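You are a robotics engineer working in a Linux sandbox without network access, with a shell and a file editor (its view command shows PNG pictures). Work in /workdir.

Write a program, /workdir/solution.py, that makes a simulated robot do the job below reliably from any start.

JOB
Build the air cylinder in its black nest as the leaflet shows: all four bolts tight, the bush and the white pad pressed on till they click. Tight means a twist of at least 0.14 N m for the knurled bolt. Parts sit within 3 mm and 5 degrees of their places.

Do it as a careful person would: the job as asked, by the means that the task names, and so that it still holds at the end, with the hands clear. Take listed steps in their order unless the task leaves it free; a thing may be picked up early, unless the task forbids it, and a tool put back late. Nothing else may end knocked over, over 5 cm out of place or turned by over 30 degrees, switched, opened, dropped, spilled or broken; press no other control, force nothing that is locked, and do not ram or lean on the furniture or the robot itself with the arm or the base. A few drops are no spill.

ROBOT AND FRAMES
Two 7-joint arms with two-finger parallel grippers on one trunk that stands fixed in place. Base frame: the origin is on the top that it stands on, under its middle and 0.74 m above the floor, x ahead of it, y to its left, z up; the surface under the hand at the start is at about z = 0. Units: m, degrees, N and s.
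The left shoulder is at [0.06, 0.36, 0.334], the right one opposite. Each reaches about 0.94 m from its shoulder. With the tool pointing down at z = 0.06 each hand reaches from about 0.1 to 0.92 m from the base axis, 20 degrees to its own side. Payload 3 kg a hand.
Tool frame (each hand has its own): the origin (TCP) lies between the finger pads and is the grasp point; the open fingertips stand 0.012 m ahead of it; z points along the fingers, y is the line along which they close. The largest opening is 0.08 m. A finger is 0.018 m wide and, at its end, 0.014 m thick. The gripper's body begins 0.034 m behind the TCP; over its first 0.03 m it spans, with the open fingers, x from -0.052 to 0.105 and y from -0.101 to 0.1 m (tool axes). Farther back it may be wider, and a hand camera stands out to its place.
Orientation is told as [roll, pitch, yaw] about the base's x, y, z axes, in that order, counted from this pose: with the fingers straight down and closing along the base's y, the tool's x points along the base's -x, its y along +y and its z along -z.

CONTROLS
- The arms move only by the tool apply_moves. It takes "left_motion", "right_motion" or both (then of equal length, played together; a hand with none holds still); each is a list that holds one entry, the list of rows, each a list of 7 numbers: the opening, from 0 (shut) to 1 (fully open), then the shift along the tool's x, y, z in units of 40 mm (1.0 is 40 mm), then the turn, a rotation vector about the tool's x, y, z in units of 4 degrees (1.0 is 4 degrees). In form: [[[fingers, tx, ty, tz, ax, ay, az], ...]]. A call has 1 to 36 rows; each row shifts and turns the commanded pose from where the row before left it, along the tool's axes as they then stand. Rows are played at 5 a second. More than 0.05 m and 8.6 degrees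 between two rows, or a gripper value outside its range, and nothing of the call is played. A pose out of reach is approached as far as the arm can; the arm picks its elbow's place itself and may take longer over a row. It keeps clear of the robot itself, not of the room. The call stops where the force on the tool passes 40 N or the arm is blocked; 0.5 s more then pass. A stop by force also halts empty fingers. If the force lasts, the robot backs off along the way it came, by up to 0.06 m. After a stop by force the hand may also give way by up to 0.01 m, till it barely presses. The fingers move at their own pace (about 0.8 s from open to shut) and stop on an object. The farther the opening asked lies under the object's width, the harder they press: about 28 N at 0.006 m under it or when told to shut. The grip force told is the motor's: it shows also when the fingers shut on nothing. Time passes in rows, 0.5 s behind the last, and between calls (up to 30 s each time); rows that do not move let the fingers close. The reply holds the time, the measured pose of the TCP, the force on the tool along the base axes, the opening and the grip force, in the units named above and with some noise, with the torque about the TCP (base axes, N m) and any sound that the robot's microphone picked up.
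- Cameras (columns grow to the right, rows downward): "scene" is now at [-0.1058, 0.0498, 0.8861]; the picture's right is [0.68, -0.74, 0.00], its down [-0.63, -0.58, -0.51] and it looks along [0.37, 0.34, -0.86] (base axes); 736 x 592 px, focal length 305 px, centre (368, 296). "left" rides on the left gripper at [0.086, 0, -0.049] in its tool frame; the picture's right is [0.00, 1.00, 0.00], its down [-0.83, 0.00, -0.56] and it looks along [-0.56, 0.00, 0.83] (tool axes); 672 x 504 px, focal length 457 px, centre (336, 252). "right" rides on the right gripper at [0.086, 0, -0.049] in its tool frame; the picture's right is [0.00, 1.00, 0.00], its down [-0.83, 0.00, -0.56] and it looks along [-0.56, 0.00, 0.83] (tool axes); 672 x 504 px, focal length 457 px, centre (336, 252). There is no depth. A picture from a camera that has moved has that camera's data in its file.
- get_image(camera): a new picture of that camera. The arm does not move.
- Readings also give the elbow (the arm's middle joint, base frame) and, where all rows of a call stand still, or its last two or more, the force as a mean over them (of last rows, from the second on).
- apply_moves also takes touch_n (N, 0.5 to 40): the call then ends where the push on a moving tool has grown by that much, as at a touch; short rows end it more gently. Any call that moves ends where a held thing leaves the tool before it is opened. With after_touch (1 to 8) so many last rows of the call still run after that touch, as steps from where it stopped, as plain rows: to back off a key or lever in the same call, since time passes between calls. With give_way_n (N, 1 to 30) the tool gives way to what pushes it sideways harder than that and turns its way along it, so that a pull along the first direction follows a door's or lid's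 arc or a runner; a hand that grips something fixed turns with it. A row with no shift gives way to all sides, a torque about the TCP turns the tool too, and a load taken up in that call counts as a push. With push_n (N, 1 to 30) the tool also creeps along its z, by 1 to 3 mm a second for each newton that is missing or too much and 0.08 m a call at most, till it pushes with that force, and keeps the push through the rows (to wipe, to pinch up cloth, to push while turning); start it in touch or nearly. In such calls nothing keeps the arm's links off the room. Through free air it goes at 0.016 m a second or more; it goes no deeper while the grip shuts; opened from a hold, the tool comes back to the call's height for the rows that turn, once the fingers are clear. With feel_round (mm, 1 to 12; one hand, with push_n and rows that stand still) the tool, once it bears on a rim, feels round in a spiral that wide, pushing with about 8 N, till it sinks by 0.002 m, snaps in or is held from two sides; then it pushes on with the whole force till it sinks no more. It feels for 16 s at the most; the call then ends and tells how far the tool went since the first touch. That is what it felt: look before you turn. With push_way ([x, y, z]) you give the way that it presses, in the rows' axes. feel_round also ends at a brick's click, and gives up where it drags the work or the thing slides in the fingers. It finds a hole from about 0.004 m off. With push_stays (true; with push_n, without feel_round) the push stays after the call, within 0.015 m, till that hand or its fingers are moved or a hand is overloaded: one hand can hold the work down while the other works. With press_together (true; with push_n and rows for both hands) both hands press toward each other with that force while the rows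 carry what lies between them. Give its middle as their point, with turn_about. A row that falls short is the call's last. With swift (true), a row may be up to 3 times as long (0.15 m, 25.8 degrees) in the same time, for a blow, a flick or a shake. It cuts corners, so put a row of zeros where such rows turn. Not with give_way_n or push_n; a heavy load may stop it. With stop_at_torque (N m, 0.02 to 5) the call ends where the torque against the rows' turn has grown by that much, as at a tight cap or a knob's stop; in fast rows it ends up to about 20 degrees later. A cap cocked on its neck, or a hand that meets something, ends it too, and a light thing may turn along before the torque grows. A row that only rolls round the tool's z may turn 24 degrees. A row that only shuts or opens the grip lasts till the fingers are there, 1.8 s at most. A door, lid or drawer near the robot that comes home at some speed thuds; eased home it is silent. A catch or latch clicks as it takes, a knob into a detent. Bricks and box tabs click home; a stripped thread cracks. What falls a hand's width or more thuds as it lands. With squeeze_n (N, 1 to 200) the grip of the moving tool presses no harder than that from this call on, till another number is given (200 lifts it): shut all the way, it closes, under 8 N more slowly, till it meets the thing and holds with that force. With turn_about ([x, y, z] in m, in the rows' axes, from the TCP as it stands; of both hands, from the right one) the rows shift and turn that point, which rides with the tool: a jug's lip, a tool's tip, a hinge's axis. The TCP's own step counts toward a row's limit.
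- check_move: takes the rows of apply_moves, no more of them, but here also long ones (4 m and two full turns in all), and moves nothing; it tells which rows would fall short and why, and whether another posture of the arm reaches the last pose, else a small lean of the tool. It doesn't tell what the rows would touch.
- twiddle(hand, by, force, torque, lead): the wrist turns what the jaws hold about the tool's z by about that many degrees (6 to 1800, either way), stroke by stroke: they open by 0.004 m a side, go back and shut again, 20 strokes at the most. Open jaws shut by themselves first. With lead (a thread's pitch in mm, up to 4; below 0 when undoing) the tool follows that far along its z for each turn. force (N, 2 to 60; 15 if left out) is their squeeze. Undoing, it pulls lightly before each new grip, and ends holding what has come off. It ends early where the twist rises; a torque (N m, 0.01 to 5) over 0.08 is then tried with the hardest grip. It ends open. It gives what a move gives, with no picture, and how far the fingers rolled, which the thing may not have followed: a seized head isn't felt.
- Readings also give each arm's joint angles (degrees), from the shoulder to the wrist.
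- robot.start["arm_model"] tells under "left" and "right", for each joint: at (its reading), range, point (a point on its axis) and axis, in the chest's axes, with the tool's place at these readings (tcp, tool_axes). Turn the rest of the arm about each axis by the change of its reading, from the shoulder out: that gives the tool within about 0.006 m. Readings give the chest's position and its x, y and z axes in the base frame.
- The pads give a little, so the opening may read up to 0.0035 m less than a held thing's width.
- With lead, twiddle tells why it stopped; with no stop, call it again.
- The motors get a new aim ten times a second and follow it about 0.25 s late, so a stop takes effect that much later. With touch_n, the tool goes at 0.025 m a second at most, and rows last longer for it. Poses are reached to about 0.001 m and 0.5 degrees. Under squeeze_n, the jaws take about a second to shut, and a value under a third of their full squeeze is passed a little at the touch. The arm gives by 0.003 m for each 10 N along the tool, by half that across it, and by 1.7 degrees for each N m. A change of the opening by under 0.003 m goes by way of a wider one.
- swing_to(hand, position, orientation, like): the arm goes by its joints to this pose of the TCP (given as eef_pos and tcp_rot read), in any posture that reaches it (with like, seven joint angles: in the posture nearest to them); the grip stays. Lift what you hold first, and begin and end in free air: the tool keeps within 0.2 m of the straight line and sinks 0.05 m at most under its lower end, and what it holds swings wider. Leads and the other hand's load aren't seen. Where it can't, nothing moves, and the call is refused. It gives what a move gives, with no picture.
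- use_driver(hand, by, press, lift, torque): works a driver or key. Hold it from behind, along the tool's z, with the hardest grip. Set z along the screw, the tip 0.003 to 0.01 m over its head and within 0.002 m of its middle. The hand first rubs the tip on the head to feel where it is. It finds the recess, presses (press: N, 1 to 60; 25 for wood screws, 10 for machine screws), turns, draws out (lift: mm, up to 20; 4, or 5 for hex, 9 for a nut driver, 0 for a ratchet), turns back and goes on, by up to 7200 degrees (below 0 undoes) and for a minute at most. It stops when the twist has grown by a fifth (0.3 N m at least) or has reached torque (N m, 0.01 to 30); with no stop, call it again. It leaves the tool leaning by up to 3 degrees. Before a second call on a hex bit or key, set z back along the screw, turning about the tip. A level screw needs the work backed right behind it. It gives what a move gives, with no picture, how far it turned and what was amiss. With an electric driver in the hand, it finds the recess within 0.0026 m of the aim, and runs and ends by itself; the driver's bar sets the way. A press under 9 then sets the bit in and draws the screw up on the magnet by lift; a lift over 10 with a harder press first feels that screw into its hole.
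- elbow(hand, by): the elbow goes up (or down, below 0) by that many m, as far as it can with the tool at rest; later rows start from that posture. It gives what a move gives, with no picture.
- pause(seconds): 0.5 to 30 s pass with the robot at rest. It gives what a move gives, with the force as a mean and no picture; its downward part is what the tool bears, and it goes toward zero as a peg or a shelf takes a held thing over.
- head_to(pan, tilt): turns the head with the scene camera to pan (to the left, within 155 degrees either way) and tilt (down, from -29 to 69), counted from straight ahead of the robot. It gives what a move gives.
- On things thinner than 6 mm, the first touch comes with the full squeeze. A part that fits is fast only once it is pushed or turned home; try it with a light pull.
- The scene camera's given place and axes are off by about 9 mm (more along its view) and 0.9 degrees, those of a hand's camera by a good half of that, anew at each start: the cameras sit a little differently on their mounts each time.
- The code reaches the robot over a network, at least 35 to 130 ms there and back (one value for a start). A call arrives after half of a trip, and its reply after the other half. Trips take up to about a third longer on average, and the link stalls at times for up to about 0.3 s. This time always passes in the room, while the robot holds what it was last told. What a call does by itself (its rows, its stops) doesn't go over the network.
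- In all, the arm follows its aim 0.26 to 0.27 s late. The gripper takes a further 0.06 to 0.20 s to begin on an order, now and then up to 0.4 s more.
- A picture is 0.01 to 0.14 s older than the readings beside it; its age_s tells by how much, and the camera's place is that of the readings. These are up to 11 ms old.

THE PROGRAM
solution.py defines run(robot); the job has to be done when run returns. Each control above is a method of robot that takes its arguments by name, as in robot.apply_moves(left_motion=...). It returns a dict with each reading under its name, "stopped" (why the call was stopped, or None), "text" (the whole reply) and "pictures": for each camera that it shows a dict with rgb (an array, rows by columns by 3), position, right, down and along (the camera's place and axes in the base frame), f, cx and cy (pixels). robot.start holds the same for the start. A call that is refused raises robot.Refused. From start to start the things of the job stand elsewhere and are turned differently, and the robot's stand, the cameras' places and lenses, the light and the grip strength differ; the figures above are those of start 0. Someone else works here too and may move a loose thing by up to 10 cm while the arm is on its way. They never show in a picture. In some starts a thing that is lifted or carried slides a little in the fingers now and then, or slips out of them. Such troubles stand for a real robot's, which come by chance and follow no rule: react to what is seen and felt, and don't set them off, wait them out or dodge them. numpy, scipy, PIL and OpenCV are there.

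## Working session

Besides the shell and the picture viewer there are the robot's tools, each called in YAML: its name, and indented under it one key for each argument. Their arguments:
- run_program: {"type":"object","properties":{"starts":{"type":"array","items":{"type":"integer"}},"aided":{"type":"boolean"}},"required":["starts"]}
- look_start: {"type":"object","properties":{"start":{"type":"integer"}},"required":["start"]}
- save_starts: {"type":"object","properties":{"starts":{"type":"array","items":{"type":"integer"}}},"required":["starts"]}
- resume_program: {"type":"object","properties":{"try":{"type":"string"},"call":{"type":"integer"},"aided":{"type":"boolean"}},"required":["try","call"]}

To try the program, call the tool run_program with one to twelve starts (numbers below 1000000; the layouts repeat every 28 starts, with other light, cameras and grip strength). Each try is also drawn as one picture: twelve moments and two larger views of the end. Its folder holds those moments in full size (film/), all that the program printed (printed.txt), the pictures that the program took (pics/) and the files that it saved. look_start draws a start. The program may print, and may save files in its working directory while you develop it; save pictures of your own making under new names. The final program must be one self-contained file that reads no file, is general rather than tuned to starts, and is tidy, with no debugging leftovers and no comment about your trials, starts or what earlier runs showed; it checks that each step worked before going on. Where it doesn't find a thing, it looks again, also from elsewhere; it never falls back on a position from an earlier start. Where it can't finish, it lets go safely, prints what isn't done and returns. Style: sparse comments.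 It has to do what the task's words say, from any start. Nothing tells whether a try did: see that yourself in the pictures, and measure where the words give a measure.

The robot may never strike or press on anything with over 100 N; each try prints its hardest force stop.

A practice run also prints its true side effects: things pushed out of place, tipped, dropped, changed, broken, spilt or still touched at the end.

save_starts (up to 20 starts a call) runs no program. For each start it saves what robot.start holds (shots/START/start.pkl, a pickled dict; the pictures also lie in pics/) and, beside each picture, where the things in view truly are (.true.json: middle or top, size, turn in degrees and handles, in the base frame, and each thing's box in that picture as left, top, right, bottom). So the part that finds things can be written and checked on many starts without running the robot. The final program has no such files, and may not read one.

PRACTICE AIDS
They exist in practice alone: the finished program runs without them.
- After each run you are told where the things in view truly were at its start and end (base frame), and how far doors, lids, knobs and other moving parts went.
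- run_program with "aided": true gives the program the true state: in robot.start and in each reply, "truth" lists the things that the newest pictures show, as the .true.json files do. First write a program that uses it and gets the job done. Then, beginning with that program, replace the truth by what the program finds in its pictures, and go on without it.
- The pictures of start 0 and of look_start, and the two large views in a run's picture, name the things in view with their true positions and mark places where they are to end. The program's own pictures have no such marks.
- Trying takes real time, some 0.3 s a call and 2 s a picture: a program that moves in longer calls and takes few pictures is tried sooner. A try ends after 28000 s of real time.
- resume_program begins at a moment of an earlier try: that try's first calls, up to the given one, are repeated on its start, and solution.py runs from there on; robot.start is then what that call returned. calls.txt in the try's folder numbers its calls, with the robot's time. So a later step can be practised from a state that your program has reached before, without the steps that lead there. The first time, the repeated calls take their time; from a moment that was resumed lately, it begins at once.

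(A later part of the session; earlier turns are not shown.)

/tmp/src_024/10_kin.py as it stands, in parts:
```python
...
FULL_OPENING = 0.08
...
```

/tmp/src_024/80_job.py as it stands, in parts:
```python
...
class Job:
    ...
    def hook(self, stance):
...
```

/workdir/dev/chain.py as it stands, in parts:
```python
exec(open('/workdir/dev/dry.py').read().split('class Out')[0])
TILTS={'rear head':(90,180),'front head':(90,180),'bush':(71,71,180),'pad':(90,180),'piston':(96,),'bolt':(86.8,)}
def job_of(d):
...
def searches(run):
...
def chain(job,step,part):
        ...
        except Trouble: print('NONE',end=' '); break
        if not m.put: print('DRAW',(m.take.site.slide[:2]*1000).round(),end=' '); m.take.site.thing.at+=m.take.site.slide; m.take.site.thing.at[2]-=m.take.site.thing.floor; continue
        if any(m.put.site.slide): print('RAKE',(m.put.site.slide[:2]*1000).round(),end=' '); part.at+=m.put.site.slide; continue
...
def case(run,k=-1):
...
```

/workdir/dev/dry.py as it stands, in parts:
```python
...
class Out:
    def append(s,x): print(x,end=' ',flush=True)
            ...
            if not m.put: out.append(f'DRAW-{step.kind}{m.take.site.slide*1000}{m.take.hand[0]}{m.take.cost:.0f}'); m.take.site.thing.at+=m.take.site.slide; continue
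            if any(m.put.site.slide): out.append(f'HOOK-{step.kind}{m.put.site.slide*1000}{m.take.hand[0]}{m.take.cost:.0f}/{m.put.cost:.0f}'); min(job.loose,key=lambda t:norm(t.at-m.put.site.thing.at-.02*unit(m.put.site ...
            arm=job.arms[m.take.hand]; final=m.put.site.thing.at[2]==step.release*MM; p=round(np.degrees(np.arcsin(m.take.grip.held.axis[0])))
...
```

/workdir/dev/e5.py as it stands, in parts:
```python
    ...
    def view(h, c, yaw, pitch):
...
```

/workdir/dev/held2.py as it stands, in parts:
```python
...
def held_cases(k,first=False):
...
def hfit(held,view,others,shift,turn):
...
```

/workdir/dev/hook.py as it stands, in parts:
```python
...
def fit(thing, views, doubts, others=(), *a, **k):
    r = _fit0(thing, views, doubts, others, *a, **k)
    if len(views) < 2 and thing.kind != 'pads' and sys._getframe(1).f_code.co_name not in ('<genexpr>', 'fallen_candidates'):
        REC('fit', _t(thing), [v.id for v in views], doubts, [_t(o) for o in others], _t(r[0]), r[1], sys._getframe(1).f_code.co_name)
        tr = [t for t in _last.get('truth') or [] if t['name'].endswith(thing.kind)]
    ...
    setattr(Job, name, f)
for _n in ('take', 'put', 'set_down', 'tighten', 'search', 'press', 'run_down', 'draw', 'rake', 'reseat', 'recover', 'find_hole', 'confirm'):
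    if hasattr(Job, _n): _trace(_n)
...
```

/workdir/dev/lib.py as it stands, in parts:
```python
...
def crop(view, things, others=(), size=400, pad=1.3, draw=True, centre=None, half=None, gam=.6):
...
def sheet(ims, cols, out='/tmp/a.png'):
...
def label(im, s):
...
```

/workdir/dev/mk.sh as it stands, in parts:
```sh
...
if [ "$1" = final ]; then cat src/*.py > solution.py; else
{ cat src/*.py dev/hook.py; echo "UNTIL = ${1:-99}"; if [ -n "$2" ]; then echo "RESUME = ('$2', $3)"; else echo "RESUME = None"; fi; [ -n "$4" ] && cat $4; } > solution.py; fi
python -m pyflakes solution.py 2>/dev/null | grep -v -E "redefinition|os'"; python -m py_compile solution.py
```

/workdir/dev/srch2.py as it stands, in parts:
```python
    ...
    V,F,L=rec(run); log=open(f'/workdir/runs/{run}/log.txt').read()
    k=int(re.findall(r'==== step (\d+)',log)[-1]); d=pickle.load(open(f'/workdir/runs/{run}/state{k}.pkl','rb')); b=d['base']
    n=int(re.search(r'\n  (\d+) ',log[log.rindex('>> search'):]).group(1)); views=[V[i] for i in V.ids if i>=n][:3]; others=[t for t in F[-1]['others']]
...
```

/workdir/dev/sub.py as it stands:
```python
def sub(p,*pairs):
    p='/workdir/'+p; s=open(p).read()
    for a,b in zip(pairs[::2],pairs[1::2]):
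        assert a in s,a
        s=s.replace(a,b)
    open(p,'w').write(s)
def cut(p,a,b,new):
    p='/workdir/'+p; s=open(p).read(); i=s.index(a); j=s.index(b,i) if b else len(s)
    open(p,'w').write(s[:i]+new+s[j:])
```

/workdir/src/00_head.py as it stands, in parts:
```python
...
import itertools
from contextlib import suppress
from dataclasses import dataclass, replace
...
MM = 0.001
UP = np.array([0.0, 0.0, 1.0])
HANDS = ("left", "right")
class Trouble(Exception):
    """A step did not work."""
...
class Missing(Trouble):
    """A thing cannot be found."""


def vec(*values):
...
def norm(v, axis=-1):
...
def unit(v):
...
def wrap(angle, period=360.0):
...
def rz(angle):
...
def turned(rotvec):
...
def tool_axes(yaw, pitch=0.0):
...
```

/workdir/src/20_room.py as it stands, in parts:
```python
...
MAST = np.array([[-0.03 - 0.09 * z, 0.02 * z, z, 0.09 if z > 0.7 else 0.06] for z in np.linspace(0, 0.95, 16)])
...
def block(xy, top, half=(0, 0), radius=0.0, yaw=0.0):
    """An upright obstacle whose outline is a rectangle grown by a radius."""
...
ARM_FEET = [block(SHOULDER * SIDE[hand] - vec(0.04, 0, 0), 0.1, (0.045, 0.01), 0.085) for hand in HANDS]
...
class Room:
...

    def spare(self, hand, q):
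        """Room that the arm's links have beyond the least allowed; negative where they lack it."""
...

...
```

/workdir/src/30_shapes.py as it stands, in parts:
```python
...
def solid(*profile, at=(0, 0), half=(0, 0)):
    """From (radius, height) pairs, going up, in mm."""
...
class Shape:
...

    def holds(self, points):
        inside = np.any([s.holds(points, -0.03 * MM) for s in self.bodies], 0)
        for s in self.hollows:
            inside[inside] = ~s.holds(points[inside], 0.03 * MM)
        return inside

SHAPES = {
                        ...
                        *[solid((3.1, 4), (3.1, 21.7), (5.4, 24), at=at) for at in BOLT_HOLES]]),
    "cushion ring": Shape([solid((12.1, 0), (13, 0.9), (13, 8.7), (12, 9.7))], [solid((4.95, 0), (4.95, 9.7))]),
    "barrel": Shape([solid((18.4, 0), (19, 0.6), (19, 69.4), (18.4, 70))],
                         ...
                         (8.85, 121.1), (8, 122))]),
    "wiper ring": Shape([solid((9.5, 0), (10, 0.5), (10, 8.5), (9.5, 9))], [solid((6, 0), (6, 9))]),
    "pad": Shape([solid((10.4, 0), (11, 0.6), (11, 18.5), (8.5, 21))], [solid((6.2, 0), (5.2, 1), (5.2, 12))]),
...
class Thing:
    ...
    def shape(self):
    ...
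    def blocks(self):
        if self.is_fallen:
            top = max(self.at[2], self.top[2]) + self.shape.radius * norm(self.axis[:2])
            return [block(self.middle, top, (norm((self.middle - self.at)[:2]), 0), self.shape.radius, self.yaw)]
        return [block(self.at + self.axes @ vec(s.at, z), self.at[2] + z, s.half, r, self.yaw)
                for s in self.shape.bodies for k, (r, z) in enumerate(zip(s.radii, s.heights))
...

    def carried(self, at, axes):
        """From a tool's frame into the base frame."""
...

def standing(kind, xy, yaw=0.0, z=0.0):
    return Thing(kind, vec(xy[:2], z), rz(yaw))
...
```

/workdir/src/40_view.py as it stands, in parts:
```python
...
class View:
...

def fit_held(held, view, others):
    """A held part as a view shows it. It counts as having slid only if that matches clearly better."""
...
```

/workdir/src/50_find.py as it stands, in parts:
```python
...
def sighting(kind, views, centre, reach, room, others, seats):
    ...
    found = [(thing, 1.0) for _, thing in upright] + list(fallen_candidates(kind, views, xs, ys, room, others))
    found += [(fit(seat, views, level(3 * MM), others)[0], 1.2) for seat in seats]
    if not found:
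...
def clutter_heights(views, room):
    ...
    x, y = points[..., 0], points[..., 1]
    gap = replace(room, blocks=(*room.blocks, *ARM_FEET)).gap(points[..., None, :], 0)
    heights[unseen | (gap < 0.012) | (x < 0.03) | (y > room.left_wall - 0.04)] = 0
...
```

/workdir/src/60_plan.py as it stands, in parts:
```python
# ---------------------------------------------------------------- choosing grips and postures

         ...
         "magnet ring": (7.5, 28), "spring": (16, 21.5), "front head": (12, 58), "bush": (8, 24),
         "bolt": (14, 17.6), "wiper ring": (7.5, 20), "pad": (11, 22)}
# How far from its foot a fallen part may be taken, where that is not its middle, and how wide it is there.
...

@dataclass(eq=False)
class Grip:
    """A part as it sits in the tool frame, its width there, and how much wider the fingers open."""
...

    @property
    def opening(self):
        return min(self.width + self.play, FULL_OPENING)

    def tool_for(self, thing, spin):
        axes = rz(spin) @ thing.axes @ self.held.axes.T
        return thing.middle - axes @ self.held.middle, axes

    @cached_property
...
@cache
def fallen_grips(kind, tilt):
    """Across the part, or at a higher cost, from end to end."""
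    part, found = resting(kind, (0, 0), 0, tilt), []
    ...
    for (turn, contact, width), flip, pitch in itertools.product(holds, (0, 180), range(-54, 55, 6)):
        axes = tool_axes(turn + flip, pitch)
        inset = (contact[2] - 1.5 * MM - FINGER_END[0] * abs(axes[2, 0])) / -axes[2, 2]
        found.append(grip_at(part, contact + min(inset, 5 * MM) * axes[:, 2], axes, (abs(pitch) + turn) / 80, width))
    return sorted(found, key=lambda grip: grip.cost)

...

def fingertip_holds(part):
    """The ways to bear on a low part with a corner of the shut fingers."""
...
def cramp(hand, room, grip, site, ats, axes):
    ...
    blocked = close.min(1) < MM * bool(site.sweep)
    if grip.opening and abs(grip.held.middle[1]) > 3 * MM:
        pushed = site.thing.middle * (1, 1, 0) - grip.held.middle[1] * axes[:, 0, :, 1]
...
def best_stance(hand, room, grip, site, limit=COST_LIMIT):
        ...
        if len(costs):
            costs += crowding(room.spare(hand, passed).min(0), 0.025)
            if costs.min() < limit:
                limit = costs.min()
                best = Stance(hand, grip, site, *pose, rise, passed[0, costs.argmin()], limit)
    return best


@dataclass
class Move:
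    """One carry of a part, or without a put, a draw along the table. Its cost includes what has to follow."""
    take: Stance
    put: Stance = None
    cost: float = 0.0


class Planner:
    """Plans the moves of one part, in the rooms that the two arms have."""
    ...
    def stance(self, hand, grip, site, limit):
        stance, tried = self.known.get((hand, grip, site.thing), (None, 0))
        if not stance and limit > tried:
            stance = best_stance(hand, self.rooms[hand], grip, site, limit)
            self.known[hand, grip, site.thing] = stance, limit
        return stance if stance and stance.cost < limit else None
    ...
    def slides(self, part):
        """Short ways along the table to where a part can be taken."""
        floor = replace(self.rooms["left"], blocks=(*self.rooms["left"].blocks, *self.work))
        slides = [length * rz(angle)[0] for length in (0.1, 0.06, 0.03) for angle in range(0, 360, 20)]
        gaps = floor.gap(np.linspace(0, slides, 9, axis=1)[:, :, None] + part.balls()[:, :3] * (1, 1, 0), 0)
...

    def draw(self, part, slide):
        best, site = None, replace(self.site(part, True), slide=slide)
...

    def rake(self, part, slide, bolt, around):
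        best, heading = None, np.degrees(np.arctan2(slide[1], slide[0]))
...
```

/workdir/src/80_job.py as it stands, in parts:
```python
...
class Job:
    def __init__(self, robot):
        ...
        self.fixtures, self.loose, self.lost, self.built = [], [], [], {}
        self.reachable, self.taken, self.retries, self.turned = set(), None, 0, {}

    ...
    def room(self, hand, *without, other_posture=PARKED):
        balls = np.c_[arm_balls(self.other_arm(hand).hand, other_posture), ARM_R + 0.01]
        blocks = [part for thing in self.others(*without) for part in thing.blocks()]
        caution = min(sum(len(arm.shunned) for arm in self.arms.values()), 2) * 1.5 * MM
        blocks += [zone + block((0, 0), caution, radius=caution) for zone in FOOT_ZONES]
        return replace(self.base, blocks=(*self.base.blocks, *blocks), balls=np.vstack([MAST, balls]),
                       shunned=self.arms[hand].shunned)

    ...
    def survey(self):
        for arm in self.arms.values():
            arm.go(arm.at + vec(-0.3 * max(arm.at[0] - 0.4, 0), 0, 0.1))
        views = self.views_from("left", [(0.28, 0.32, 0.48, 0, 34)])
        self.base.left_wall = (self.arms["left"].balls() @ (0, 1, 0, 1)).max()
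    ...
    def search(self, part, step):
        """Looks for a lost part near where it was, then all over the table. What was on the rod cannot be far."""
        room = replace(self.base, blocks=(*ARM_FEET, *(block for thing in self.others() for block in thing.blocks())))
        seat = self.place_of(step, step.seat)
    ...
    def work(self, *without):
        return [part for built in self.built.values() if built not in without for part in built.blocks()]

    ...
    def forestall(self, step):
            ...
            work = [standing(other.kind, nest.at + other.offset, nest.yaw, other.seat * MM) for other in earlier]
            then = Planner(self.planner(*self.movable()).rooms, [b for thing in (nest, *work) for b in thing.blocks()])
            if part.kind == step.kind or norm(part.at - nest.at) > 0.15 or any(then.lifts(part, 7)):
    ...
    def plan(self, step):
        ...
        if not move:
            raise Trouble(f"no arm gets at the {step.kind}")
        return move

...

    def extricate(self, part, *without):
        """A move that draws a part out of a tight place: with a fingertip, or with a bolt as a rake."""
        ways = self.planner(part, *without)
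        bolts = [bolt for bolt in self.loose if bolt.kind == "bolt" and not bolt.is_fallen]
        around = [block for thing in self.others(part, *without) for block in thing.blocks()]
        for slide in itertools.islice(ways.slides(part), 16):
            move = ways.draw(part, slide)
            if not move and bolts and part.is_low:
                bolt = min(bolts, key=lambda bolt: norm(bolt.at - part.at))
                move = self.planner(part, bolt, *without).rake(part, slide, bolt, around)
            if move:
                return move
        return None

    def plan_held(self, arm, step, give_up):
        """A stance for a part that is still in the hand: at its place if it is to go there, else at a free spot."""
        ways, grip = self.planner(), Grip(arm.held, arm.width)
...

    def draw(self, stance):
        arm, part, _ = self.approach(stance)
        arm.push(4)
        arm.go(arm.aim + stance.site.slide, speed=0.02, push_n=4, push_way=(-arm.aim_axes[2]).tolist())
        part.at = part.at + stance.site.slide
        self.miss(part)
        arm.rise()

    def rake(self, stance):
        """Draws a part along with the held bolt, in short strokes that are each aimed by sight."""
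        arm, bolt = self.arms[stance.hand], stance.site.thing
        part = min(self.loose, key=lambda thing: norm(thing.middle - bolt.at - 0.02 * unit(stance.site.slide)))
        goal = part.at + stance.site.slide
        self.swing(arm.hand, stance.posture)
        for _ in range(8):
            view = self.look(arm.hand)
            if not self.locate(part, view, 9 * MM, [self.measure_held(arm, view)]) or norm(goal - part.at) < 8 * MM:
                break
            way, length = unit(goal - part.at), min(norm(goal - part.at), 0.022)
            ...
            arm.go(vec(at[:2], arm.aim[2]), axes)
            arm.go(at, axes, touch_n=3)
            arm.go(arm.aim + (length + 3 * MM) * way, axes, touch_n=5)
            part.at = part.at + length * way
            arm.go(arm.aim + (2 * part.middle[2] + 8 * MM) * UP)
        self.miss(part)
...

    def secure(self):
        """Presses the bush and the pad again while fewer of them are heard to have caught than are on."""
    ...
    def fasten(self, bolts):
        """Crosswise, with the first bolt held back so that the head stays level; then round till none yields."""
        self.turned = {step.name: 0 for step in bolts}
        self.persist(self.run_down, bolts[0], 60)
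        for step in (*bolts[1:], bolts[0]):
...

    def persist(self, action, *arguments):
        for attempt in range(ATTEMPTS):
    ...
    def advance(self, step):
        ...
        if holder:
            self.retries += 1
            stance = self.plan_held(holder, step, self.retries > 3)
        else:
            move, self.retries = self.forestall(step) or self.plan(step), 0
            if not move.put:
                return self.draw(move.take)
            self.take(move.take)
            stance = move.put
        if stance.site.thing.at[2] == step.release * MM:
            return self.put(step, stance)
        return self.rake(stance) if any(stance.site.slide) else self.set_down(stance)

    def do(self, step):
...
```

```bash
cd /workdir && cat > /tmp/t.py <<'E'
__name__='x'; exec(open('/workdir/dev/held2.py').read())
k=sys.argv[1]
C=list(held_cases(k)); C=C[::max(1,len(C)//12)]; kind=C[0][2].kind
M={'wipe':(lambda p:Shape([solid((p[0],0),(p[1],p[2]),(p[1],p[3]),(p[4],p[5]))],[solid((p[6],0),(p[7],p[8]),(p[7],p[5]-p[8]),(p[6],p[5]))]),[9,9.9,.9,8.2,9.2,9,6.2,5.3,.9]),
   'cush':(lambda p:Shape([solid((p[0],0),(p[1],p[2]),(p[1],p[3]),(p[4],p[5]))],[solid((p[6],0),(p[6],p[5]))]),[12.1,13,.9,9,12.1,10,5])}
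mk,p=M[k]; p=vec(p)
def score(p):
    SHAPES[kind]=mk(p); s=[]
    for run,v,t,o,c,tr in C:
        t=t.shifted(c-t.middle); ray=unit(c-v.eye); y=v.tool[:,1]
        s.append(fit(t,[v],twists([MM*np.cross(ray,y),.7*MM*y],[3*y]),o,searched=1)[1])
    return np.mean(s)
best=score(p); print(best)
for st in (.3,.15,.15):
    for i in range(len(p)):
        for d in (st,-st):
            q=p.copy(); q[i]+=d; s=score(q)
            if s>best: best,p=s,q; break
    print(p,best,flush=True)
SHAPES[kind]=mk(p); R=[]; ims=[]
for run,v,t,o,c,tr in C:
    t=t.shifted(c-t.middle); r=[]
    for sh,tu in (.4*MM,.4),(4*MM,5),(9*MM,16):
        s,con=hfit(t,v,o,sh,tu); r+=[(s.middle-c)@unit(c-v.eye)*1000,con]
    R.append(r); ims.append(crop(v,[s],size=330))
print(k,len(R),'mean',np.mean(R,0),'sd',np.std(R,0)[::2]); sheet(ims[::3][:4],4,f'/tmp/{k}.png')
E
(OMP_NUM_THREADS=1 python /tmp/t.py cush > /tmp/o1 & OMP_NUM_THREADS=1 python /tmp/t.py wipe > /tmp/o2; wait; cat /tmp/o1 /tmp/o2); python -c "
import cv2,numpy as np; cv2.imwrite('/tmp/a.png',np.vstack([cv2.imread('/tmp/cush.png'),cv2.imread('/tmp/wipe.png')]))"
```

```text
0.5629290867227807
[12.1 13.   0.9  9.  12.1 10.   5. ] 0.5629290867227807
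[12.1  13.15  1.05  9.   12.1  10.    5.  ] 0.56880636834071
[12.1  13.15  1.05  9.   12.1  10.    5.  ] 0.56880636834071
cush 13 mean [-0.    0.57 -0.05  0.58 -0.04  0.58] sd [0.13 0.46 0.47]
0.3911038454187215
[9.  9.9 0.9 7.9 8.9 9.  6.2 5.  0.9] 0.4386197786721086
[9.   9.9  0.9  7.9  8.9  9.   6.2  5.15 1.05] 0.44380187827804335
[9.   9.9  0.9  7.9  8.9  9.   6.2  5.15 1.05] 0.44380187827804335
wipe 12 mean [ 0.    0.41 -0.01  0.44 -0.05  0.44] sd [0.05 0.48 0.59]
```

View /tmp/a.png

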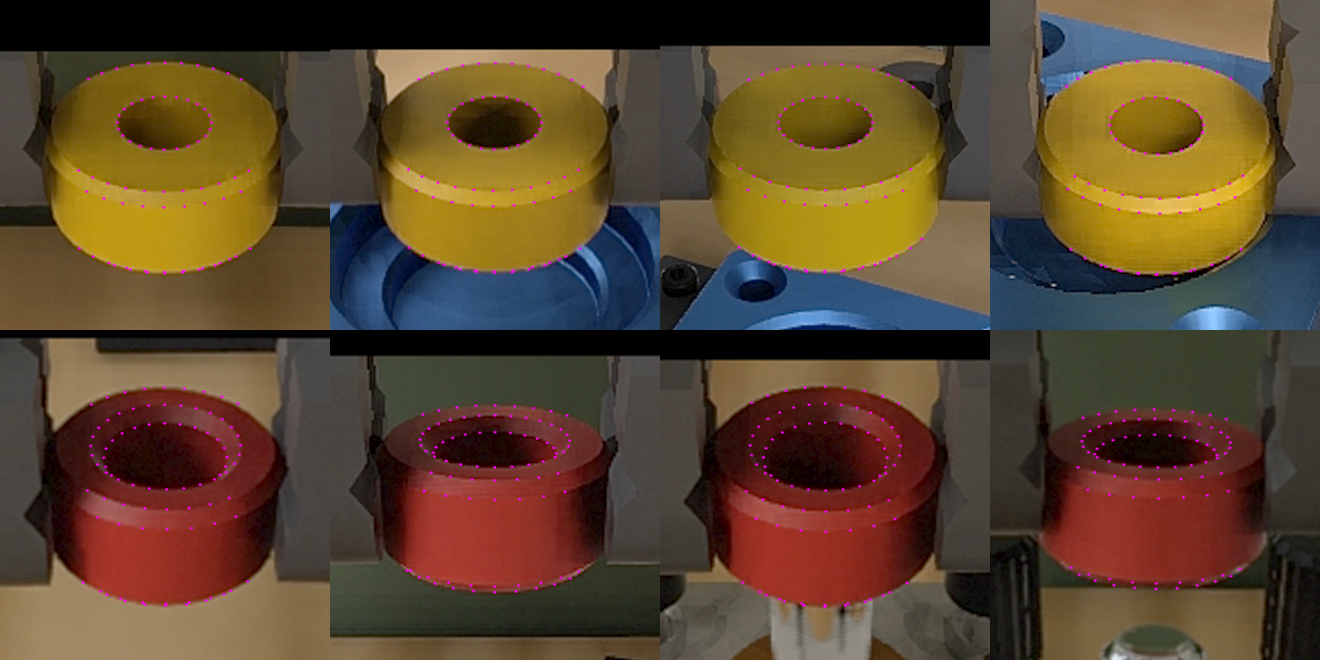

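```bash
cd /workdir && cat > /tmp/e.py <<'E'
exec(open('/workdir/dev/sub.py').read())
sub('src/30_shapes.py','Shape([solid((12.1, 0), (13, 0.9), (13, 8.7), (12, 9.7))], [solid((4.95, 0), (4.95, 9.7))])','Shape([solid((12.1, 0), (13.1, 1), (13.1, 9), (12.1, 10))], [solid((5, 0), (5, 10))])',
'Shape([solid((9.5, 0), (10, 0.5), (10, 8.5), (9.5, 9))], [solid((6, 0), (6, 9))])','''Shape([solid((8.95, 0), (9.9, 1), (9.9, 8), (8.95, 9))],
                        [solid((6.2, 0), (5.2, 1), (5.2, 8), (6.2, 9))])''')
E
python /tmp/e.py; cat > /tmp/t.py <<'E'
__name__='x'; exec(open('/workdir/dev/held2.py').read())
C=list(held_cases('bolt'))[::6]; ims=[]
for run,v,t,o,c,tr in C[:24]:
    s=fit_held(t,v,o); ims.append(label(crop(v,[s],size=260,centre=s.at+.014*s.axis,half=.014),f'{run[9:]} {v.id} {norm(s.middle-c)*1000:.1f}'))
sheet(ims,6)
E
OMP_NUM_THREADS=1 python /tmp/t.py
```

```text
(no output)
```

View /tmp/a.png

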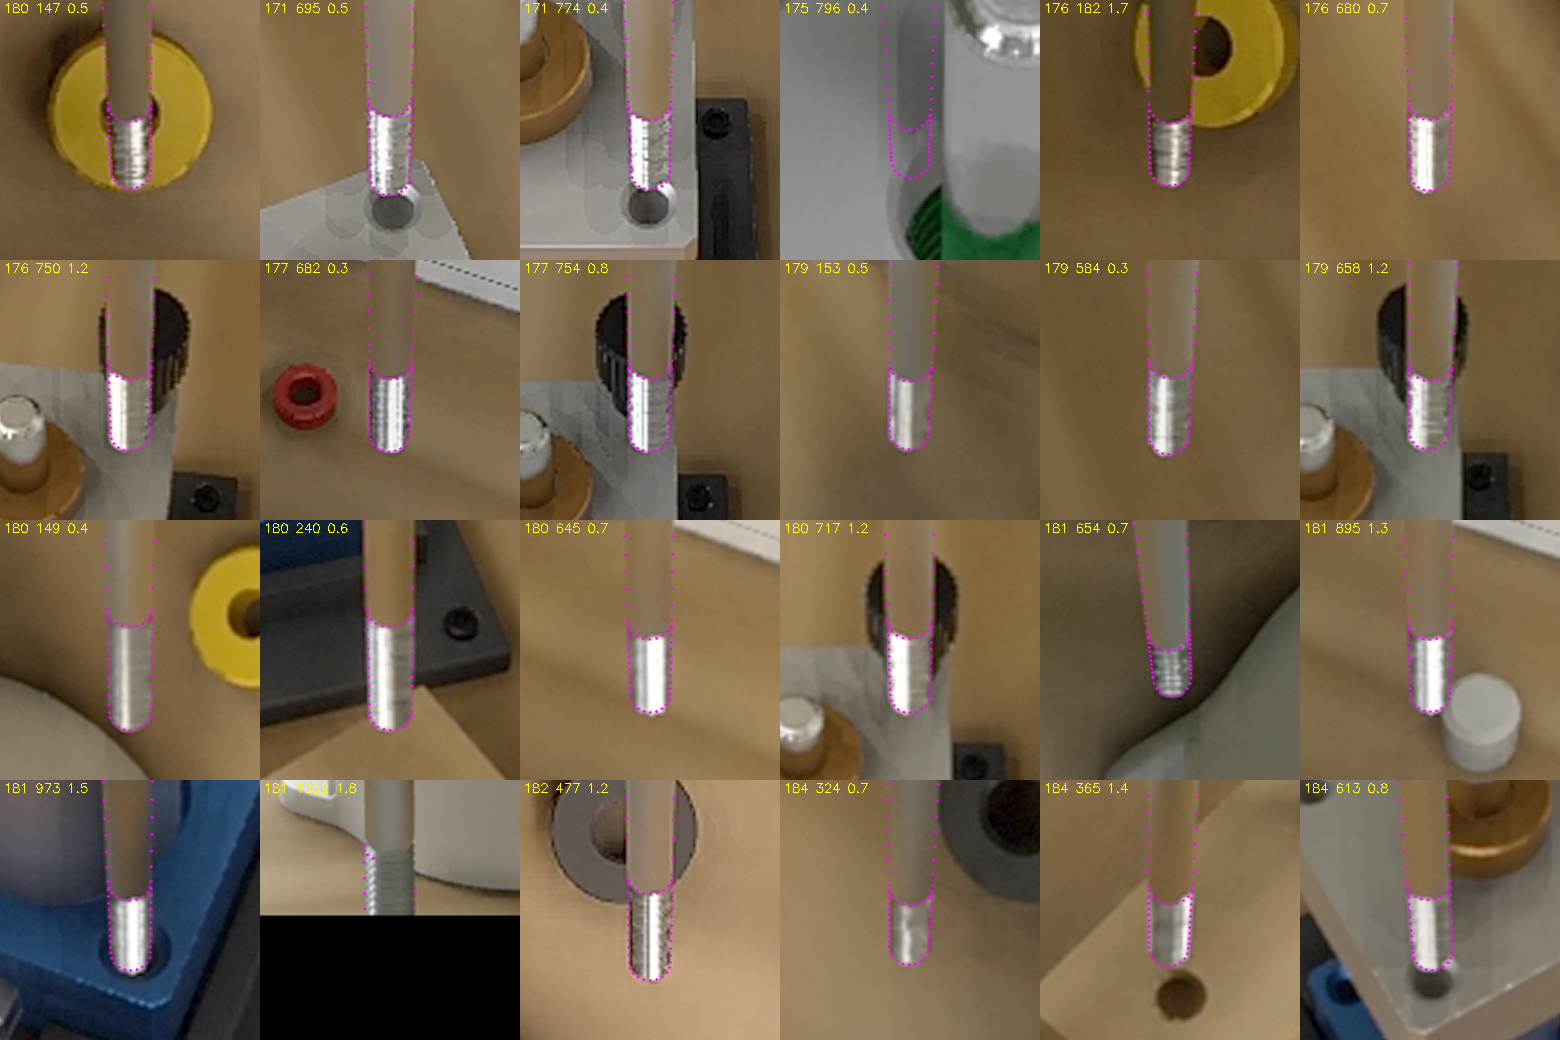

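```bash
cd /workdir && cat > /tmp/t.py <<'E'
__name__='x'; exec(open('/workdir/dev/held2.py').read())
def swivelled(bolt, view):
    heights = np.arange(-9, 32, 2.0)
    points = bolt.at + MM * (heights[:, None, None] * bolt.axis + np.linspace(-4, 4, 11)[:, None] * view.tool[:, 1])
    turns = turned(np.arange(-15, 15, 0.25)[:, None] * view.tool[:, 1])
    light = view.sample(view.tones, view.project(view.tcp + (points - view.tcp) @ turns[:, None]))[..., 2].max(-1)
    merit = light[:, 5:-5].mean(1) - np.maximum(light[:, :5].mean(1), light[:, -5:].mean(1))
    return bolt.shifted(-view.tcp).carried(view.tcp, turns[merit.argmax()].T), merit.max()
part=int(sys.argv[1]); rng=np.random.default_rng(part); R=[]
for run,v,t,o,c,tr in itertools.islice(held_cases('bolt'),part,None,8):
    ref=fit_held(t,v,o); a=rng.uniform(3,9)*rng.choice([-1,1])
    p=ref.shifted(-v.tcp+ref.axis*rng.uniform(-1,3)*MM).carried(v.tcp,turned(a*v.tool[:,1]+rng.normal(0,.7)*v.tool[:,0]))
    old=fit_held(p,v,o); sw,m=swivelled(old,v); s,cs=hfit(sw,v,o,1.3*MM,2.6); _,co=hfit(old,v,o,1.3*MM,2.6)
    e=lambda x:norm((x.at-ref.at)-((x.at-ref.at)@ref.axis)*ref.axis)*1000
    print(run[9:],v.id,'a %.0f old %.1f c%.2f sw %.1f m%.1f new %.1f c%.2f'%(a,e(old),co,e(sw),m,e(s),cs))
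E
(OMP_NUM_THREADS=1 python /tmp/t.py 0 > /tmp/o1 & OMP_NUM_THREADS=1 python /tmp/t.py 3 > /tmp/o2; wait; paste /tmp/o1 /tmp/o2)
```

```text
180 147 a 7 old 0.1 c0.54 sw 2.5 m7.1 new 0.1 c0.54	171 502 a -4 old 2.1 c0.27 sw 26.1 m0.4 new 23.2 c0.20
171 732 a -8 old 2.2 c0.57 sw 1.7 m0.5 new 1.4 c0.57	171 770 a -4 old 0.0 c0.61 sw 2.6 m6.1 new 0.0 c0.61
175 788 a 7 old 0.4 c0.48 sw 27.4 m0.1 new 23.7 c0.25	175 800 a 4 old 5.0 c0.42 sw 8.2 m0.2 new 0.3 c0.43
176 182 a 3 old 0.3 c0.52 sw 3.4 m7.6 new 0.1 c0.52	176 200 a 6 old 2.0 c0.50 sw 4.6 m7.4 new 1.9 c0.50
176 708 a 7 old 14.1 c0.34 sw 4.0 m8.6 new 0.2 c0.49	176 742 a 7 old 0.1 c0.56 sw 2.7 m8.3 new 0.1 c0.56
176 787 a -5 old 7.0 c0.40 sw 3.1 m6.4 new 0.0 c0.46	177 686 a 7 old 0.1 c0.49 sw 3.2 m6.2 new 0.1 c0.49
177 754 a -4 old 0.1 c0.55 sw 2.7 m6.8 new 0.0 c0.55	177 790 a 9 old 4.6 c0.46 sw 1.9 m8.1 new 0.4 c0.46
179 165 a 5 old 0.0 c0.47 sw 2.1 m6.2 new 0.0 c0.47	179 573 a -7 old 5.8 c0.49 sw 2.1 m1.7 new 0.0 c0.51
179 626 a 7 old 0.0 c0.49 sw 3.2 m4.4 new 0.0 c0.49	179 662 a -3 old 0.0 c0.53 sw 3.1 m6.0 new 0.0 c0.53
180 149 a 4 old 6.5 c0.38 sw 2.8 m4.8 new 0.0 c0.38	180 218 a 7 old 9.9 c0.36 sw 3.0 m8.4 new 0.0 c0.49
180 303 a -5 old 0.0 c0.40 sw 2.7 m6.1 new 0.0 c0.40	180 637 a -7 old 0.1 c0.44 sw 2.6 m7.9 new 0.0 c0.44
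180 685 a -5 old 0.0 c0.51 sw 2.6 m6.9 new 0.0 c0.51	180 721 a -4 old 0.2 c0.50 sw 3.5 m6.3 new 0.0 c0.50
181 654 a 7 old 0.3 c0.48 sw 2.9 m2.4 new 0.3 c0.48	181 672 a -7 old 0.3 c0.47 sw 3.3 m6.1 new 0.5 c0.47
181 924 a -4 old 1.2 c0.45 sw 3.4 m8.6 new 0.1 c0.45	181 967 a 8 old 9.5 c0.41 sw 2.1 m6.5 new 0.0 c0.50
181 1037 a -8 old 0.4 c0.47 sw 14.7 m2.0 new 3.4 c0.42	182 398 a 5 old 11.0 c0.32 sw 2.8 m5.7 new 0.0 c0.44
182 477 a 3 old 0.0 c0.58 sw 2.7 m6.2 new 0.0 c0.58	182 538 a -5 old 4.3 c0.62 sw 23.3 m0.1 new 12.6 c0.49
184 336 a 6 old 0.0 c0.45 sw 2.7 m3.6 new 0.0 c0.45	184 354 a -6 old 4.6 c0.49 sw 3.3 m7.3 new 0.1 c0.49
184 602 a 5 old 10.6 c0.37 sw 2.4 m6.4 new 0.1 c0.43	184 636 a -4 old 0.4 c0.46 sw 3.2 m7.6 new 0.0 c0.46
192 485 a 6 old 0.2 c0.40 sw 1.9 m8.0 new 0.3 c0.40	192 523 a 6 old 0.3 c0.52 sw 23.3 m0.4 new 15.9 c0.37
```

```bash
cd /workdir && cat > /tmp/e.py <<'E'
exec(open('/workdir/dev/sub.py').read())
cut('src/40_view.py','def fit_held','# ----------','''def swivelled(bolt, view):
    """A held bolt, turned between the pads to where its bright thread shows."""
    across = view.tool[:, 1]
    face = 2.9 * unit(np.cross(np.cross(bolt.axis, view.eye - bolt.at), bolt.axis))
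    points = bolt.at - view.tcp + MM * (face + grid((-9, 32), (-4, 4.1), 1.0)[..., :2] @ [bolt.axis, across])
    turns = turned(np.outer(np.arange(-15, 15, 0.25), across))
    light = view.sample(view.tones, view.project(view.tcp + points @ turns[:, None]))[..., 2].max(-1)
    merit = light[:, 10:-10].mean(1) - np.maximum(light[:, :9].mean(1), light[:, -9:].mean(1))
    return bolt.shifted(-view.tcp).carried(view.tcp, turns[merit.argmax()].T)


def fit_held(held, view, others):
    """A held part as a view shows it. It counts as having slid only if that matches clearly better."""
    def match(guess, shift, turn, handicap):
        doubts = twists([shift * x, shift * z, 0.4 * MM * y], [turn * y, lean * x, 0.4 * z])[[0, 3, 1, 4, 2, 5]]
        doubts[:, :3] += np.cross(np.radians(doubts[:, 3:]), guess.middle - view.tcp)
        seen, contrast = fit(guess, [view], doubts, others, searched=4)
        merits[seen] = contrast - handicap * (2 if held.kind == "spring" else 1)

    (x, y, z), merits = view.tool.T, {}
    slack, lean = {"bolt": (1.3, 2.6), "piston": (0.4, 1.2)}.get(held.kind, (0.4, 0.4))
    for freedom in (slack * MM, lean, 0), (4 * MM, 5, 0.08), (9 * MM, 16, 0.14):
        match(held, *freedom)
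    if held.kind == "bolt":
        match(swivelled(max(merits, key=merits.get), view), slack * MM, lean, -0.02)
    return max(merits, key=merits.get)


''')
sub('src/30_shapes.py','''            top = max(self.at[2], self.top[2]) + self.shape.radius * norm(self.axis[:2])
            return [block(self.middle, top, (norm((self.middle - self.at)[:2]), 0), self.shape.radius, self.yaw)]
''','''            low, high = np.percentile(self.rims @ rz(self.yaw), (0, 100), axis=0)
            return [block(rz(self.yaw) @ (low + high) / 2, high[2], (high - low)[:2] / 2, 0, self.yaw)]
''','''    @property
    def floor(self):
        return self.at[2] + (self.shape.rims[:, :3] @ self.axes[2]).min()
''','''    @property
    def rims(self):
        return self.at + self.shape.rims[:, :3] @ self.axes.T

    @property
    def floor(self):
        return self.rims[:, 2].min() if self.tilt else self.at[2]
''',
'''    def holds(self, points):
        inside = np.any([s.holds(points, -0.03 * MM) for s in self.bodies], 0)
        for s in self.hollows:
            inside[inside] = ~s.holds(points[inside], 0.03 * MM)
''','''    def holds(self, points, depth=0.03 * MM):
        inside = np.any([s.holds(points, -depth) for s in self.bodies], 0)
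        for s in self.hollows:
            inside[inside] = ~s.holds(points[inside], depth)
''',
'''    def carried(self, at, axes):''','''    def clashes(self, others):
        return any(self.shape.holds(self.local(other.rims), 3.5 * MM).any() for other in others)

    def carried(self, at, axes):''')
sub('src/50_find.py','''    found += [(fit(seat''','''    found = [(thing, weight) for thing, weight in found if not thing.clashes(others)]
    found += [(fit(seat''')
cut('src/60_plan.py','@cache\ndef fallen_grips','    """Across the part','''def low_grip(part, contact, axes, cost, width):
    """With the fingertips as far past a point as the table allows."""
    inset = (contact[2] - part.floor - 1.5 * MM - FINGER_END[0] * abs(axes[2, 0])) / -axes[2, 2]
    return grip_at(part, contact + min(inset, 5 * MM) * axes[:, 2], axes, cost, width)


@cache
def fallen_grips(kind, tilt):
''')
sub('src/60_plan.py','''        axes = tool_axes(turn + flip, pitch)
        inset = (contact[2] - 1.5 * MM - FINGER_END[0] * abs(axes[2, 0])) / -axes[2, 2]
        found.append(grip_at(part, contact + min(inset, 5 * MM) * axes[:, 2], axes, (abs(pitch) + turn) / 80, width))
''','''        found.append(low_grip(part, contact, tool_axes(turn + flip, pitch), (abs(pitch) + turn) / 80, width))
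''',
'if grip.opening and abs(grip.held.middle[1]) > 3 * MM:','if grip.play > FINGER_PLAY:',
'''            costs += crowding(room.spare(hand, passed).min(0), 0.025)
''','''            costs += crowding(room.including(site.work).spare(hand, passed).min(0), 0.025)
''',
'''        floor = replace(self.rooms["left"], blocks=(*self.rooms["left"].blocks, *self.work))
''','''        floor = self.rooms["left"].including(self.work)
''',
'''    """One carry of a part, or without a put, a draw along the table. Its cost includes what has to follow."""
    take: Stance
    put: Stance = None
    cost: float = 0.0
''','''    """One carry of a part, or without a put, a draw along the table. Its cost includes what has to follow.
    A bolt may be taken only to rake another part."""
    take: Stance
    put: Stance = None
    cost: float = 0.0
    raked: Thing = None
''',
'''or best
        return best


def behind''','''or best
        return best and replace(best, raked=part)


def behind''')
cut('src/60_plan.py','def fingertip_holds','@dataclass(eq=False)\nclass Site','''def rough_holds(part):
    """Holds that do for drawing a part along: a pinch at any angle, or a corner of the shut fingers on its top."""
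    points = part.balls()[:, :3]
    top = points[points[:, 2] > points[:, 2].max() - MM].mean(0)
    core = top - min(part.shape.radius, (top[2] - part.floor) / 2) * UP
    for yaw, pitch in itertools.product(range(0, 360, 15), range(-42, 43, 14)):
        axes = tool_axes(yaw, pitch)
        along, across, _ = ((points - top) @ rz(yaw)).T
        low, high = np.percentile(across[np.abs(along) < 0.011], (0, 100))
        if high - low < FULL_OPENING - FINGER_PLAY:
            yield low_grip(part, core + axes[:, 1] * (low + high) / 2, axes, 20 * (high - low), high - low)
        for roll in (8, -8, 16, -16, 22, -22) if top[2] - part.floor < 0.04 else ():
            rolled = axes @ turned(vec(roll, 0, 0))
            yield Grip(part.in_tool(top + rolled @ (FINGER_END * np.sign(rolled[2])), rolled), 0, 4 + abs(roll) / 20, 0)


''')
cut('src/60_plan.py','    def draw(self','    def rake(self','''    def holds(self, part):
        site = replace(self.site(part), spins=[0])
        found = [best_stance(hand, self.rooms[hand], hold, site, 12) for hold in rough_holds(part) for hand in HANDS]
        return sorted(filter(None, found), key=lambda stance: stance.cost)[:60]

    def draw(self, holds, slide):
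        best = self.cheapest(((hold.hand, hold.grip, replace(hold.site, slide=slide)) for hold in holds), 12)
        return best and Move(best)

''')
sub('src/60_plan.py','''        stance, tried = self.known.get((hand, grip, site.thing), (None, 0))
''','''        case = hand, grip, site.thing, *site.slide
        stance, tried = self.known.get(case, (None, 0))
''','self.known[hand, grip, site.thing] =','self.known[case] =')
sub('src/20_room.py','''    def spare(self, hand, q):''','''    def including(self, blocks):
        return replace(self, blocks=(*self.blocks, *blocks))

    def spare(self, hand, q):''')
sub('src/50_find.py','replace(room, blocks=(*room.blocks, *ARM_FEET))','room.including(ARM_FEET)')
sub('src/00_head.py','"""A thing cannot be found."""','"""A thing cannot be found, or not be got at."""')
cut('src/80_job.py','    def extricate','    def plan_held','''    def extricate(self, part, *without):
        """A move that draws a part out of a tight place, with the fingers or with a bolt as a rake.
        Each time that this is needed again, it is another one."""
        def moves():
            for slide in itertools.islice(ways.slides(part), 16):
                yield ways.draw(holds, slide)
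                if bolts and (part.is_low or part.is_fallen):
                    bolt = min(bolts, key=lambda bolt: norm(bolt.at - part.at))
                    yield self.planner(part, bolt, *without).rake(part, slide, bolt, around)

        ways = self.planner(part, *without)
        holds, around = ways.holds(part), [block for thing in self.others(part, *without) for block in thing.blocks()]
        bolts = [bolt for bolt in self.loose if bolt.kind == "bolt" and not bolt.is_fallen]
        return [None, *itertools.islice(filter(None, moves()), self.tries["draw"] % 5 + 1)][-1]

''')
cut('src/80_job.py','    def draw(self','        goal = part.at + stance','''    def draw(self, stance):
        arm, part, _ = self.approach(stance)
        if arm.opening:
            arm.grip(0)
            arm.go(arm.aim + MM * UP)
            arm.go(arm.aim + stance.site.slide, touch_n=6)
            self.let_go(arm)
        else:
            arm.push(4)
            arm.go(arm.aim + stance.site.slide, speed=0.02, push_n=4, push_way=(-arm.aim_axes[2]).tolist())
        part.at = part.at + stance.site.slide
        self.miss(part)
        arm.rise()

    def rake(self, part, stance):
        """Draws a part along with the held bolt, in short strokes that are each aimed by sight."""
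        arm, bolt = self.arms[stance.hand], stance.site.thing
''')
sub('src/80_job.py','''            arm.go(at, axes, touch_n=3)
            arm.go(arm.aim + (length''','''            arm.go(at, axes, touch_n=3)
            if arm.at[2] > at[2] + 5 * MM:
                break
            arm.go(arm.aim + (length''',
'self.reachable, self.taken, self.retries, self.turned = set(), None, 0, {}','self.reachable, self.taken, self.tries, self.turned = set(), None, Counter(), Counter()',
'''        self.turned = {step.name: 0 for step in bolts}
''','',
'''            self.retries += 1
            stance = self.plan_held(holder, step, self.retries > 3)
        else:
            move, self.retries = self.forestall(step) or self.plan(step), 0
            if not move.put:
                return self.draw(move.take)
            self.take(move.take)
            stance = move.put
        if stance.site.thing.at[2] == step.release * MM:
            return self.put(step, stance)
        return self.rake(stance) if any(stance.site.slide) else self.set_down(stance)
''','''            self.tries["put"] += 1
            stance = self.plan_held(holder, step, self.tries["put"] > 3)
        else:
            move, self.tries["put"] = self.forestall(step) or self.plan(step), 0
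            self.tries["draw"] += bool(move.raked or not move.put)
            if not move.put:
                return self.draw(move.take)
            self.take(move.take)
            if move.raked:
                return self.rake(move.raked, move.put)
            stance = move.put
        return self.put(step, stance) if stance.site.thing.at[2] == step.release * MM else self.set_down(stance)
''',
'''            raise Trouble(f"no arm gets at the {step.kind}")
''','''            self.tries["plan"] += 1
            self.miss(part)
            self.start_afresh()
            raise (Trouble if self.tries["plan"] < 3 else Missing)(f"no arm gets at the {step.kind}")
''',
'''        for arm in self.arms.values():
            arm.shunned.clear()
        if step.corner == 3:''','''        self.start_afresh()
        self.tries.clear()
        if step.kind == "bush":
            self.persist(self.line_up, self.built["front head"])
        if step.corner == 3:''',
'''    def persist(self''','''    def start_afresh(self):
        for arm in self.arms.values():
            arm.shunned.clear()

    def persist(self''',
'''    def secure(self):''','''    def line_up(self, head):
        """Turns the front head back if it has been knocked out of line with the rear one."""
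        others = self.others(head)
        for _ in range(4):
            views = self.views_of(head.top, 1, 0.2)
            fits = [fit(head.moved(vec(0, 0, 0, turn * UP)), views, level(MM, 5), others) for turn in range(0, 90, 9)]
            head.axes = max(fits, key=lambda pair: pair[1])[0].axes
            error = wrap(self.built["rear head"].yaw - head.yaw, 90)
            head.axes = rz(self.built["rear head"].yaw - error)
            if abs(error) < 2.5:
                return
            site = Site(head, (HOVER,), self.work(head), sweep=abs(error))
            if not (stance := self.planner().cheapest(itertools.product(HANDS, grips(head), [site]))):
                break
            arm = self.arms[stance.hand]
            arm.grip(FULL_OPENING)
            self.swing(arm.hand, stance.posture)
            if arm.go(stance.at, stance.axes, touch_n=4):
                arm.grip(0)
                arm.go(head.at + rz(error) @ (stance.at - head.at), rz(error) @ stance.axes)
                arm.grip(FULL_OPENING)
            arm.rise()
        raise Trouble("the front head is out of line")

    def secure(self):''',
'''        return replace(self.base, blocks=(*self.base.blocks, *blocks), balls=np.vstack([MAST, balls]),
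                       shunned=self.arms[hand].shunned)''','''        return replace(self.base.including(blocks), balls=np.vstack([MAST, balls]), shunned=self.arms[hand].shunned)''',
'''replace(self.base, blocks=(*ARM_FEET, *(block for thing in self.others() for block in thing.blocks())))''','''self.base.including(ARM_FEET + blocks_of(self.others()))''',
'[block for thing in self.others(part, *without) for block in thing.blocks()]','blocks_of(self.others(part, *without))',
'[part for thing in self.others(*without) for part in thing.blocks()]','blocks_of(self.others(*without))',
'[part for built in self.built.values() if built not in without for part in built.blocks()]','blocks_of(built for built in self.built.values() if built not in without)',
'[b for thing in (nest, *work) for b in thing.blocks()]','blocks_of([nest, *work])',
'''            head.axes = max(fits, key=lambda pair: pair[1])[0].axes
            error = wrap(self.built["rear head"].yaw - head.yaw, 90)
            head.axes = rz(self.built["rear head"].yaw - error)
''','''            error = wrap(yaw - max(fits, key=lambda pair: pair[1])[0].yaw, 90)
            head.axes = rz(yaw - error)
''','        others = self.others(head)\n','        others, yaw = self.others(head), self.built["rear head"].yaw\n')
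sub('src/30_shapes.py','def standing(kind','''def blocks_of(things):
    return [block for thing in things for block in thing.blocks()]


def standing(kind''')
sub('src/00_head.py','from contextlib','from collections import Counter\nfrom contextlib')
sub('dev/hook.py',"'confirm')","'confirm', 'line_up')","('<genexpr>', 'fallen_candidates')","('<genexpr>', '<listcomp>', 'fallen_candidates', 'line_up')","r[1], sys._getframe(1).f_code.co_name)","r[1], sys._getframe(1).f_code.co_name.replace('match', 'fit_held'))")
sub('dev/dry.py',"min(job.loose,key=lambda t:norm(t.at-m.put.site.thing.at-.02*unit(m.put.site.slide))).at+=","m.raked.at+=")
sub('dev/chain.py',"print('DRAW',","print('PINCH' if m.take.grip.opening else 'DRAW',")
sub('dev/dry.py',"f'DRAW-","f'DRAW{m.take.grip.opening*1000:.0f}-")
E
python /tmp/e.py; dev/mk.sh 99; cat > /tmp/t.py <<'E'
exec(open('/workdir/dev/chain.py').read())
for run,kind in (('027_start180','wiper ring'),('027_start187','front head'),('027_start175','bush'),('027_start171','bolt'),('027_start187','spring')):
    k=[i for i,a in enumerate(searches(run)) if a[1][0]==kind]; k=k[0] if kind!='bolt' else k[-1]
    job,step,p=case(run,k); p.at=settled(p).at; print(run,p.kind,p.middle*1000,p.tilt,p.yaw,end=' '); chain(job,step,p)
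for run,k,c,tilt,yaw in (('027_start182',4,(.40577,.28975,.0226),67.1,-175.1),('027_start184',11,(.3484,.2099,.0584),18.08,106.9)):
    job=job_of(pickle.load(open(f'/workdir/runs/{run}/state{k}.pkl','rb'))); job.loose.remove(min([t for t in job.loose if t.kind=='bolt'],key=lambda t:-t.at[1]))
    p=resting('bolt',c,yaw,tilt); p=p.shifted(c-p.middle); job.loose.append(p); print(run,end=' '); chain(job,STEPS[11] if k>8 else replace(STEPS[8],guide='rear head'),p)
E
(OMP_NUM_THREADS=1 python /tmp/t.py > /tmp/o1 2>&1 & OMP_NUM_THREADS=1 timeout 560 python dev/dry.py 12 14 13 16 9 > /tmp/o2 2>&1; wait; cat /tmp/o1 /tmp/o2)
```

```text
027_start180 wiper ring [326.24 216.98  12.96] 0.0 -65.66951015124422 NONE cpu 63
027_start187 front head [374.31 146.37  11.  ] 180.0 5.456136012380915 RAKE [ 50. -87.] PINCH [  5. -30.] [fron l -24>57 t99 c2/2] [fron l 0>56 t34 c6/1] [fron l 42>42 t0 c4/2] OK cpu 41
027_start175 bush [471.01 433.55  10.63] 71.0 -114.51332376531478 RAKE [-50.  87.] [bush l 0>-71 t0 c2/0] OK cpu 22
027_start171 bolt [431.47 628.53   6.26] 86.8 169.0731289707281 PINCH [-94. -34.] [bolt lA -18>69 t0 c7/1] OK cpu 21
027_start187 spring [276.41 163.9   19.  ] 0.0 -0.0 DRAW [-56. -21.] [spri r 0>0 t0 c0/1] OK cpu 60
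027_start182 [bolt lA 12>79 t0 c4/1] OK cpu 8
027_start184 [bolt l 48>-21 t87 c1/1] [bolt l 12>-75 t0 c1/3] OK cpu 46
12 l-12:4/5(9,21) HOOK-cushion ring[ 50.  -86.6   0. ]r0/1 r:2/0(7,0) r12:1/1(6,0) r-12:1/1(5,0) r-18:2/1(6,0) l-30:3/2(10,24) r-12:1/3(7,0) r6:1/1(6,0) r:0/0(6,0) r:0/0(3,0) r:0/0(4,0) r:0/0(8,0) r:1/0(6,0) r6:1/1(6,0) swings 168 cpu 57 9
14 [pist l:0/0(9,0)] l30A:6/3(6,0) r:2/0(5,0) r:0/0(8,0) r:0/0(7,0) HOOK-magnet ring[50.  86.6  0. ]l0/1 r-18:4/1(5,0) r-12:1/1(9,0) r-12:1/3(4,0) r:1/0(4,0) r:0/0(4,0) r:0/0(4,0) r:0/0(4,0) r:0/0(6,0) r:2/0(7,0) r12:1/1(8,0) swings 156 cpu 108 5
13 r24:2/1(3,0) r-12:1/1(4,0) l24:1/1(4,0) r-18:1/1(5,0) HOOK-magnet ring[60. -0.  0.]l1/4 l-12:5/4(10,16) l60:3/2(6,0) r12:1/2(6,0) r6:1/1(6,0) r:0/0(6,0) r:0/0(6,0) r:0/0(3,0) r:0/0(5,0) r:0/0(7,0) r:1/0(7,0) swings 169 cpu 113 9
16 l18:3/2(6,0) [cush l-6:6/1(16,38)] r:0/0(10,0) r-30:3/1(5,1) r:0/0(8,0) HOOK-magnet ring[100.  -0.   0.]l1/2 l36:5/1(24,137) r-12:1/1(5,0) r30:2/2(7,0) r:0/0(4,0) r:0/0(6,0) r:0/0(6,0) r:0/0(3,0) r:0/0(6,0) l30:3/1(8,0) r:0/0(6,0) swings 231 cpu 120 9
9 r:1/0(4,0) r:0/0(7,0) r:0/0(3,0) r:0/0(4,0) r:2/0(5,0) l-24:4/2(11,11) r-18X:4/3(16,0) r:1/0(10,0) r:0/0(6,0) r:0/0(4,0) r:0/0(3,0) r:0/0(7,0) rA:4/0(8,0) r:0/0(5,0) swings 155 cpu 30 5
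```

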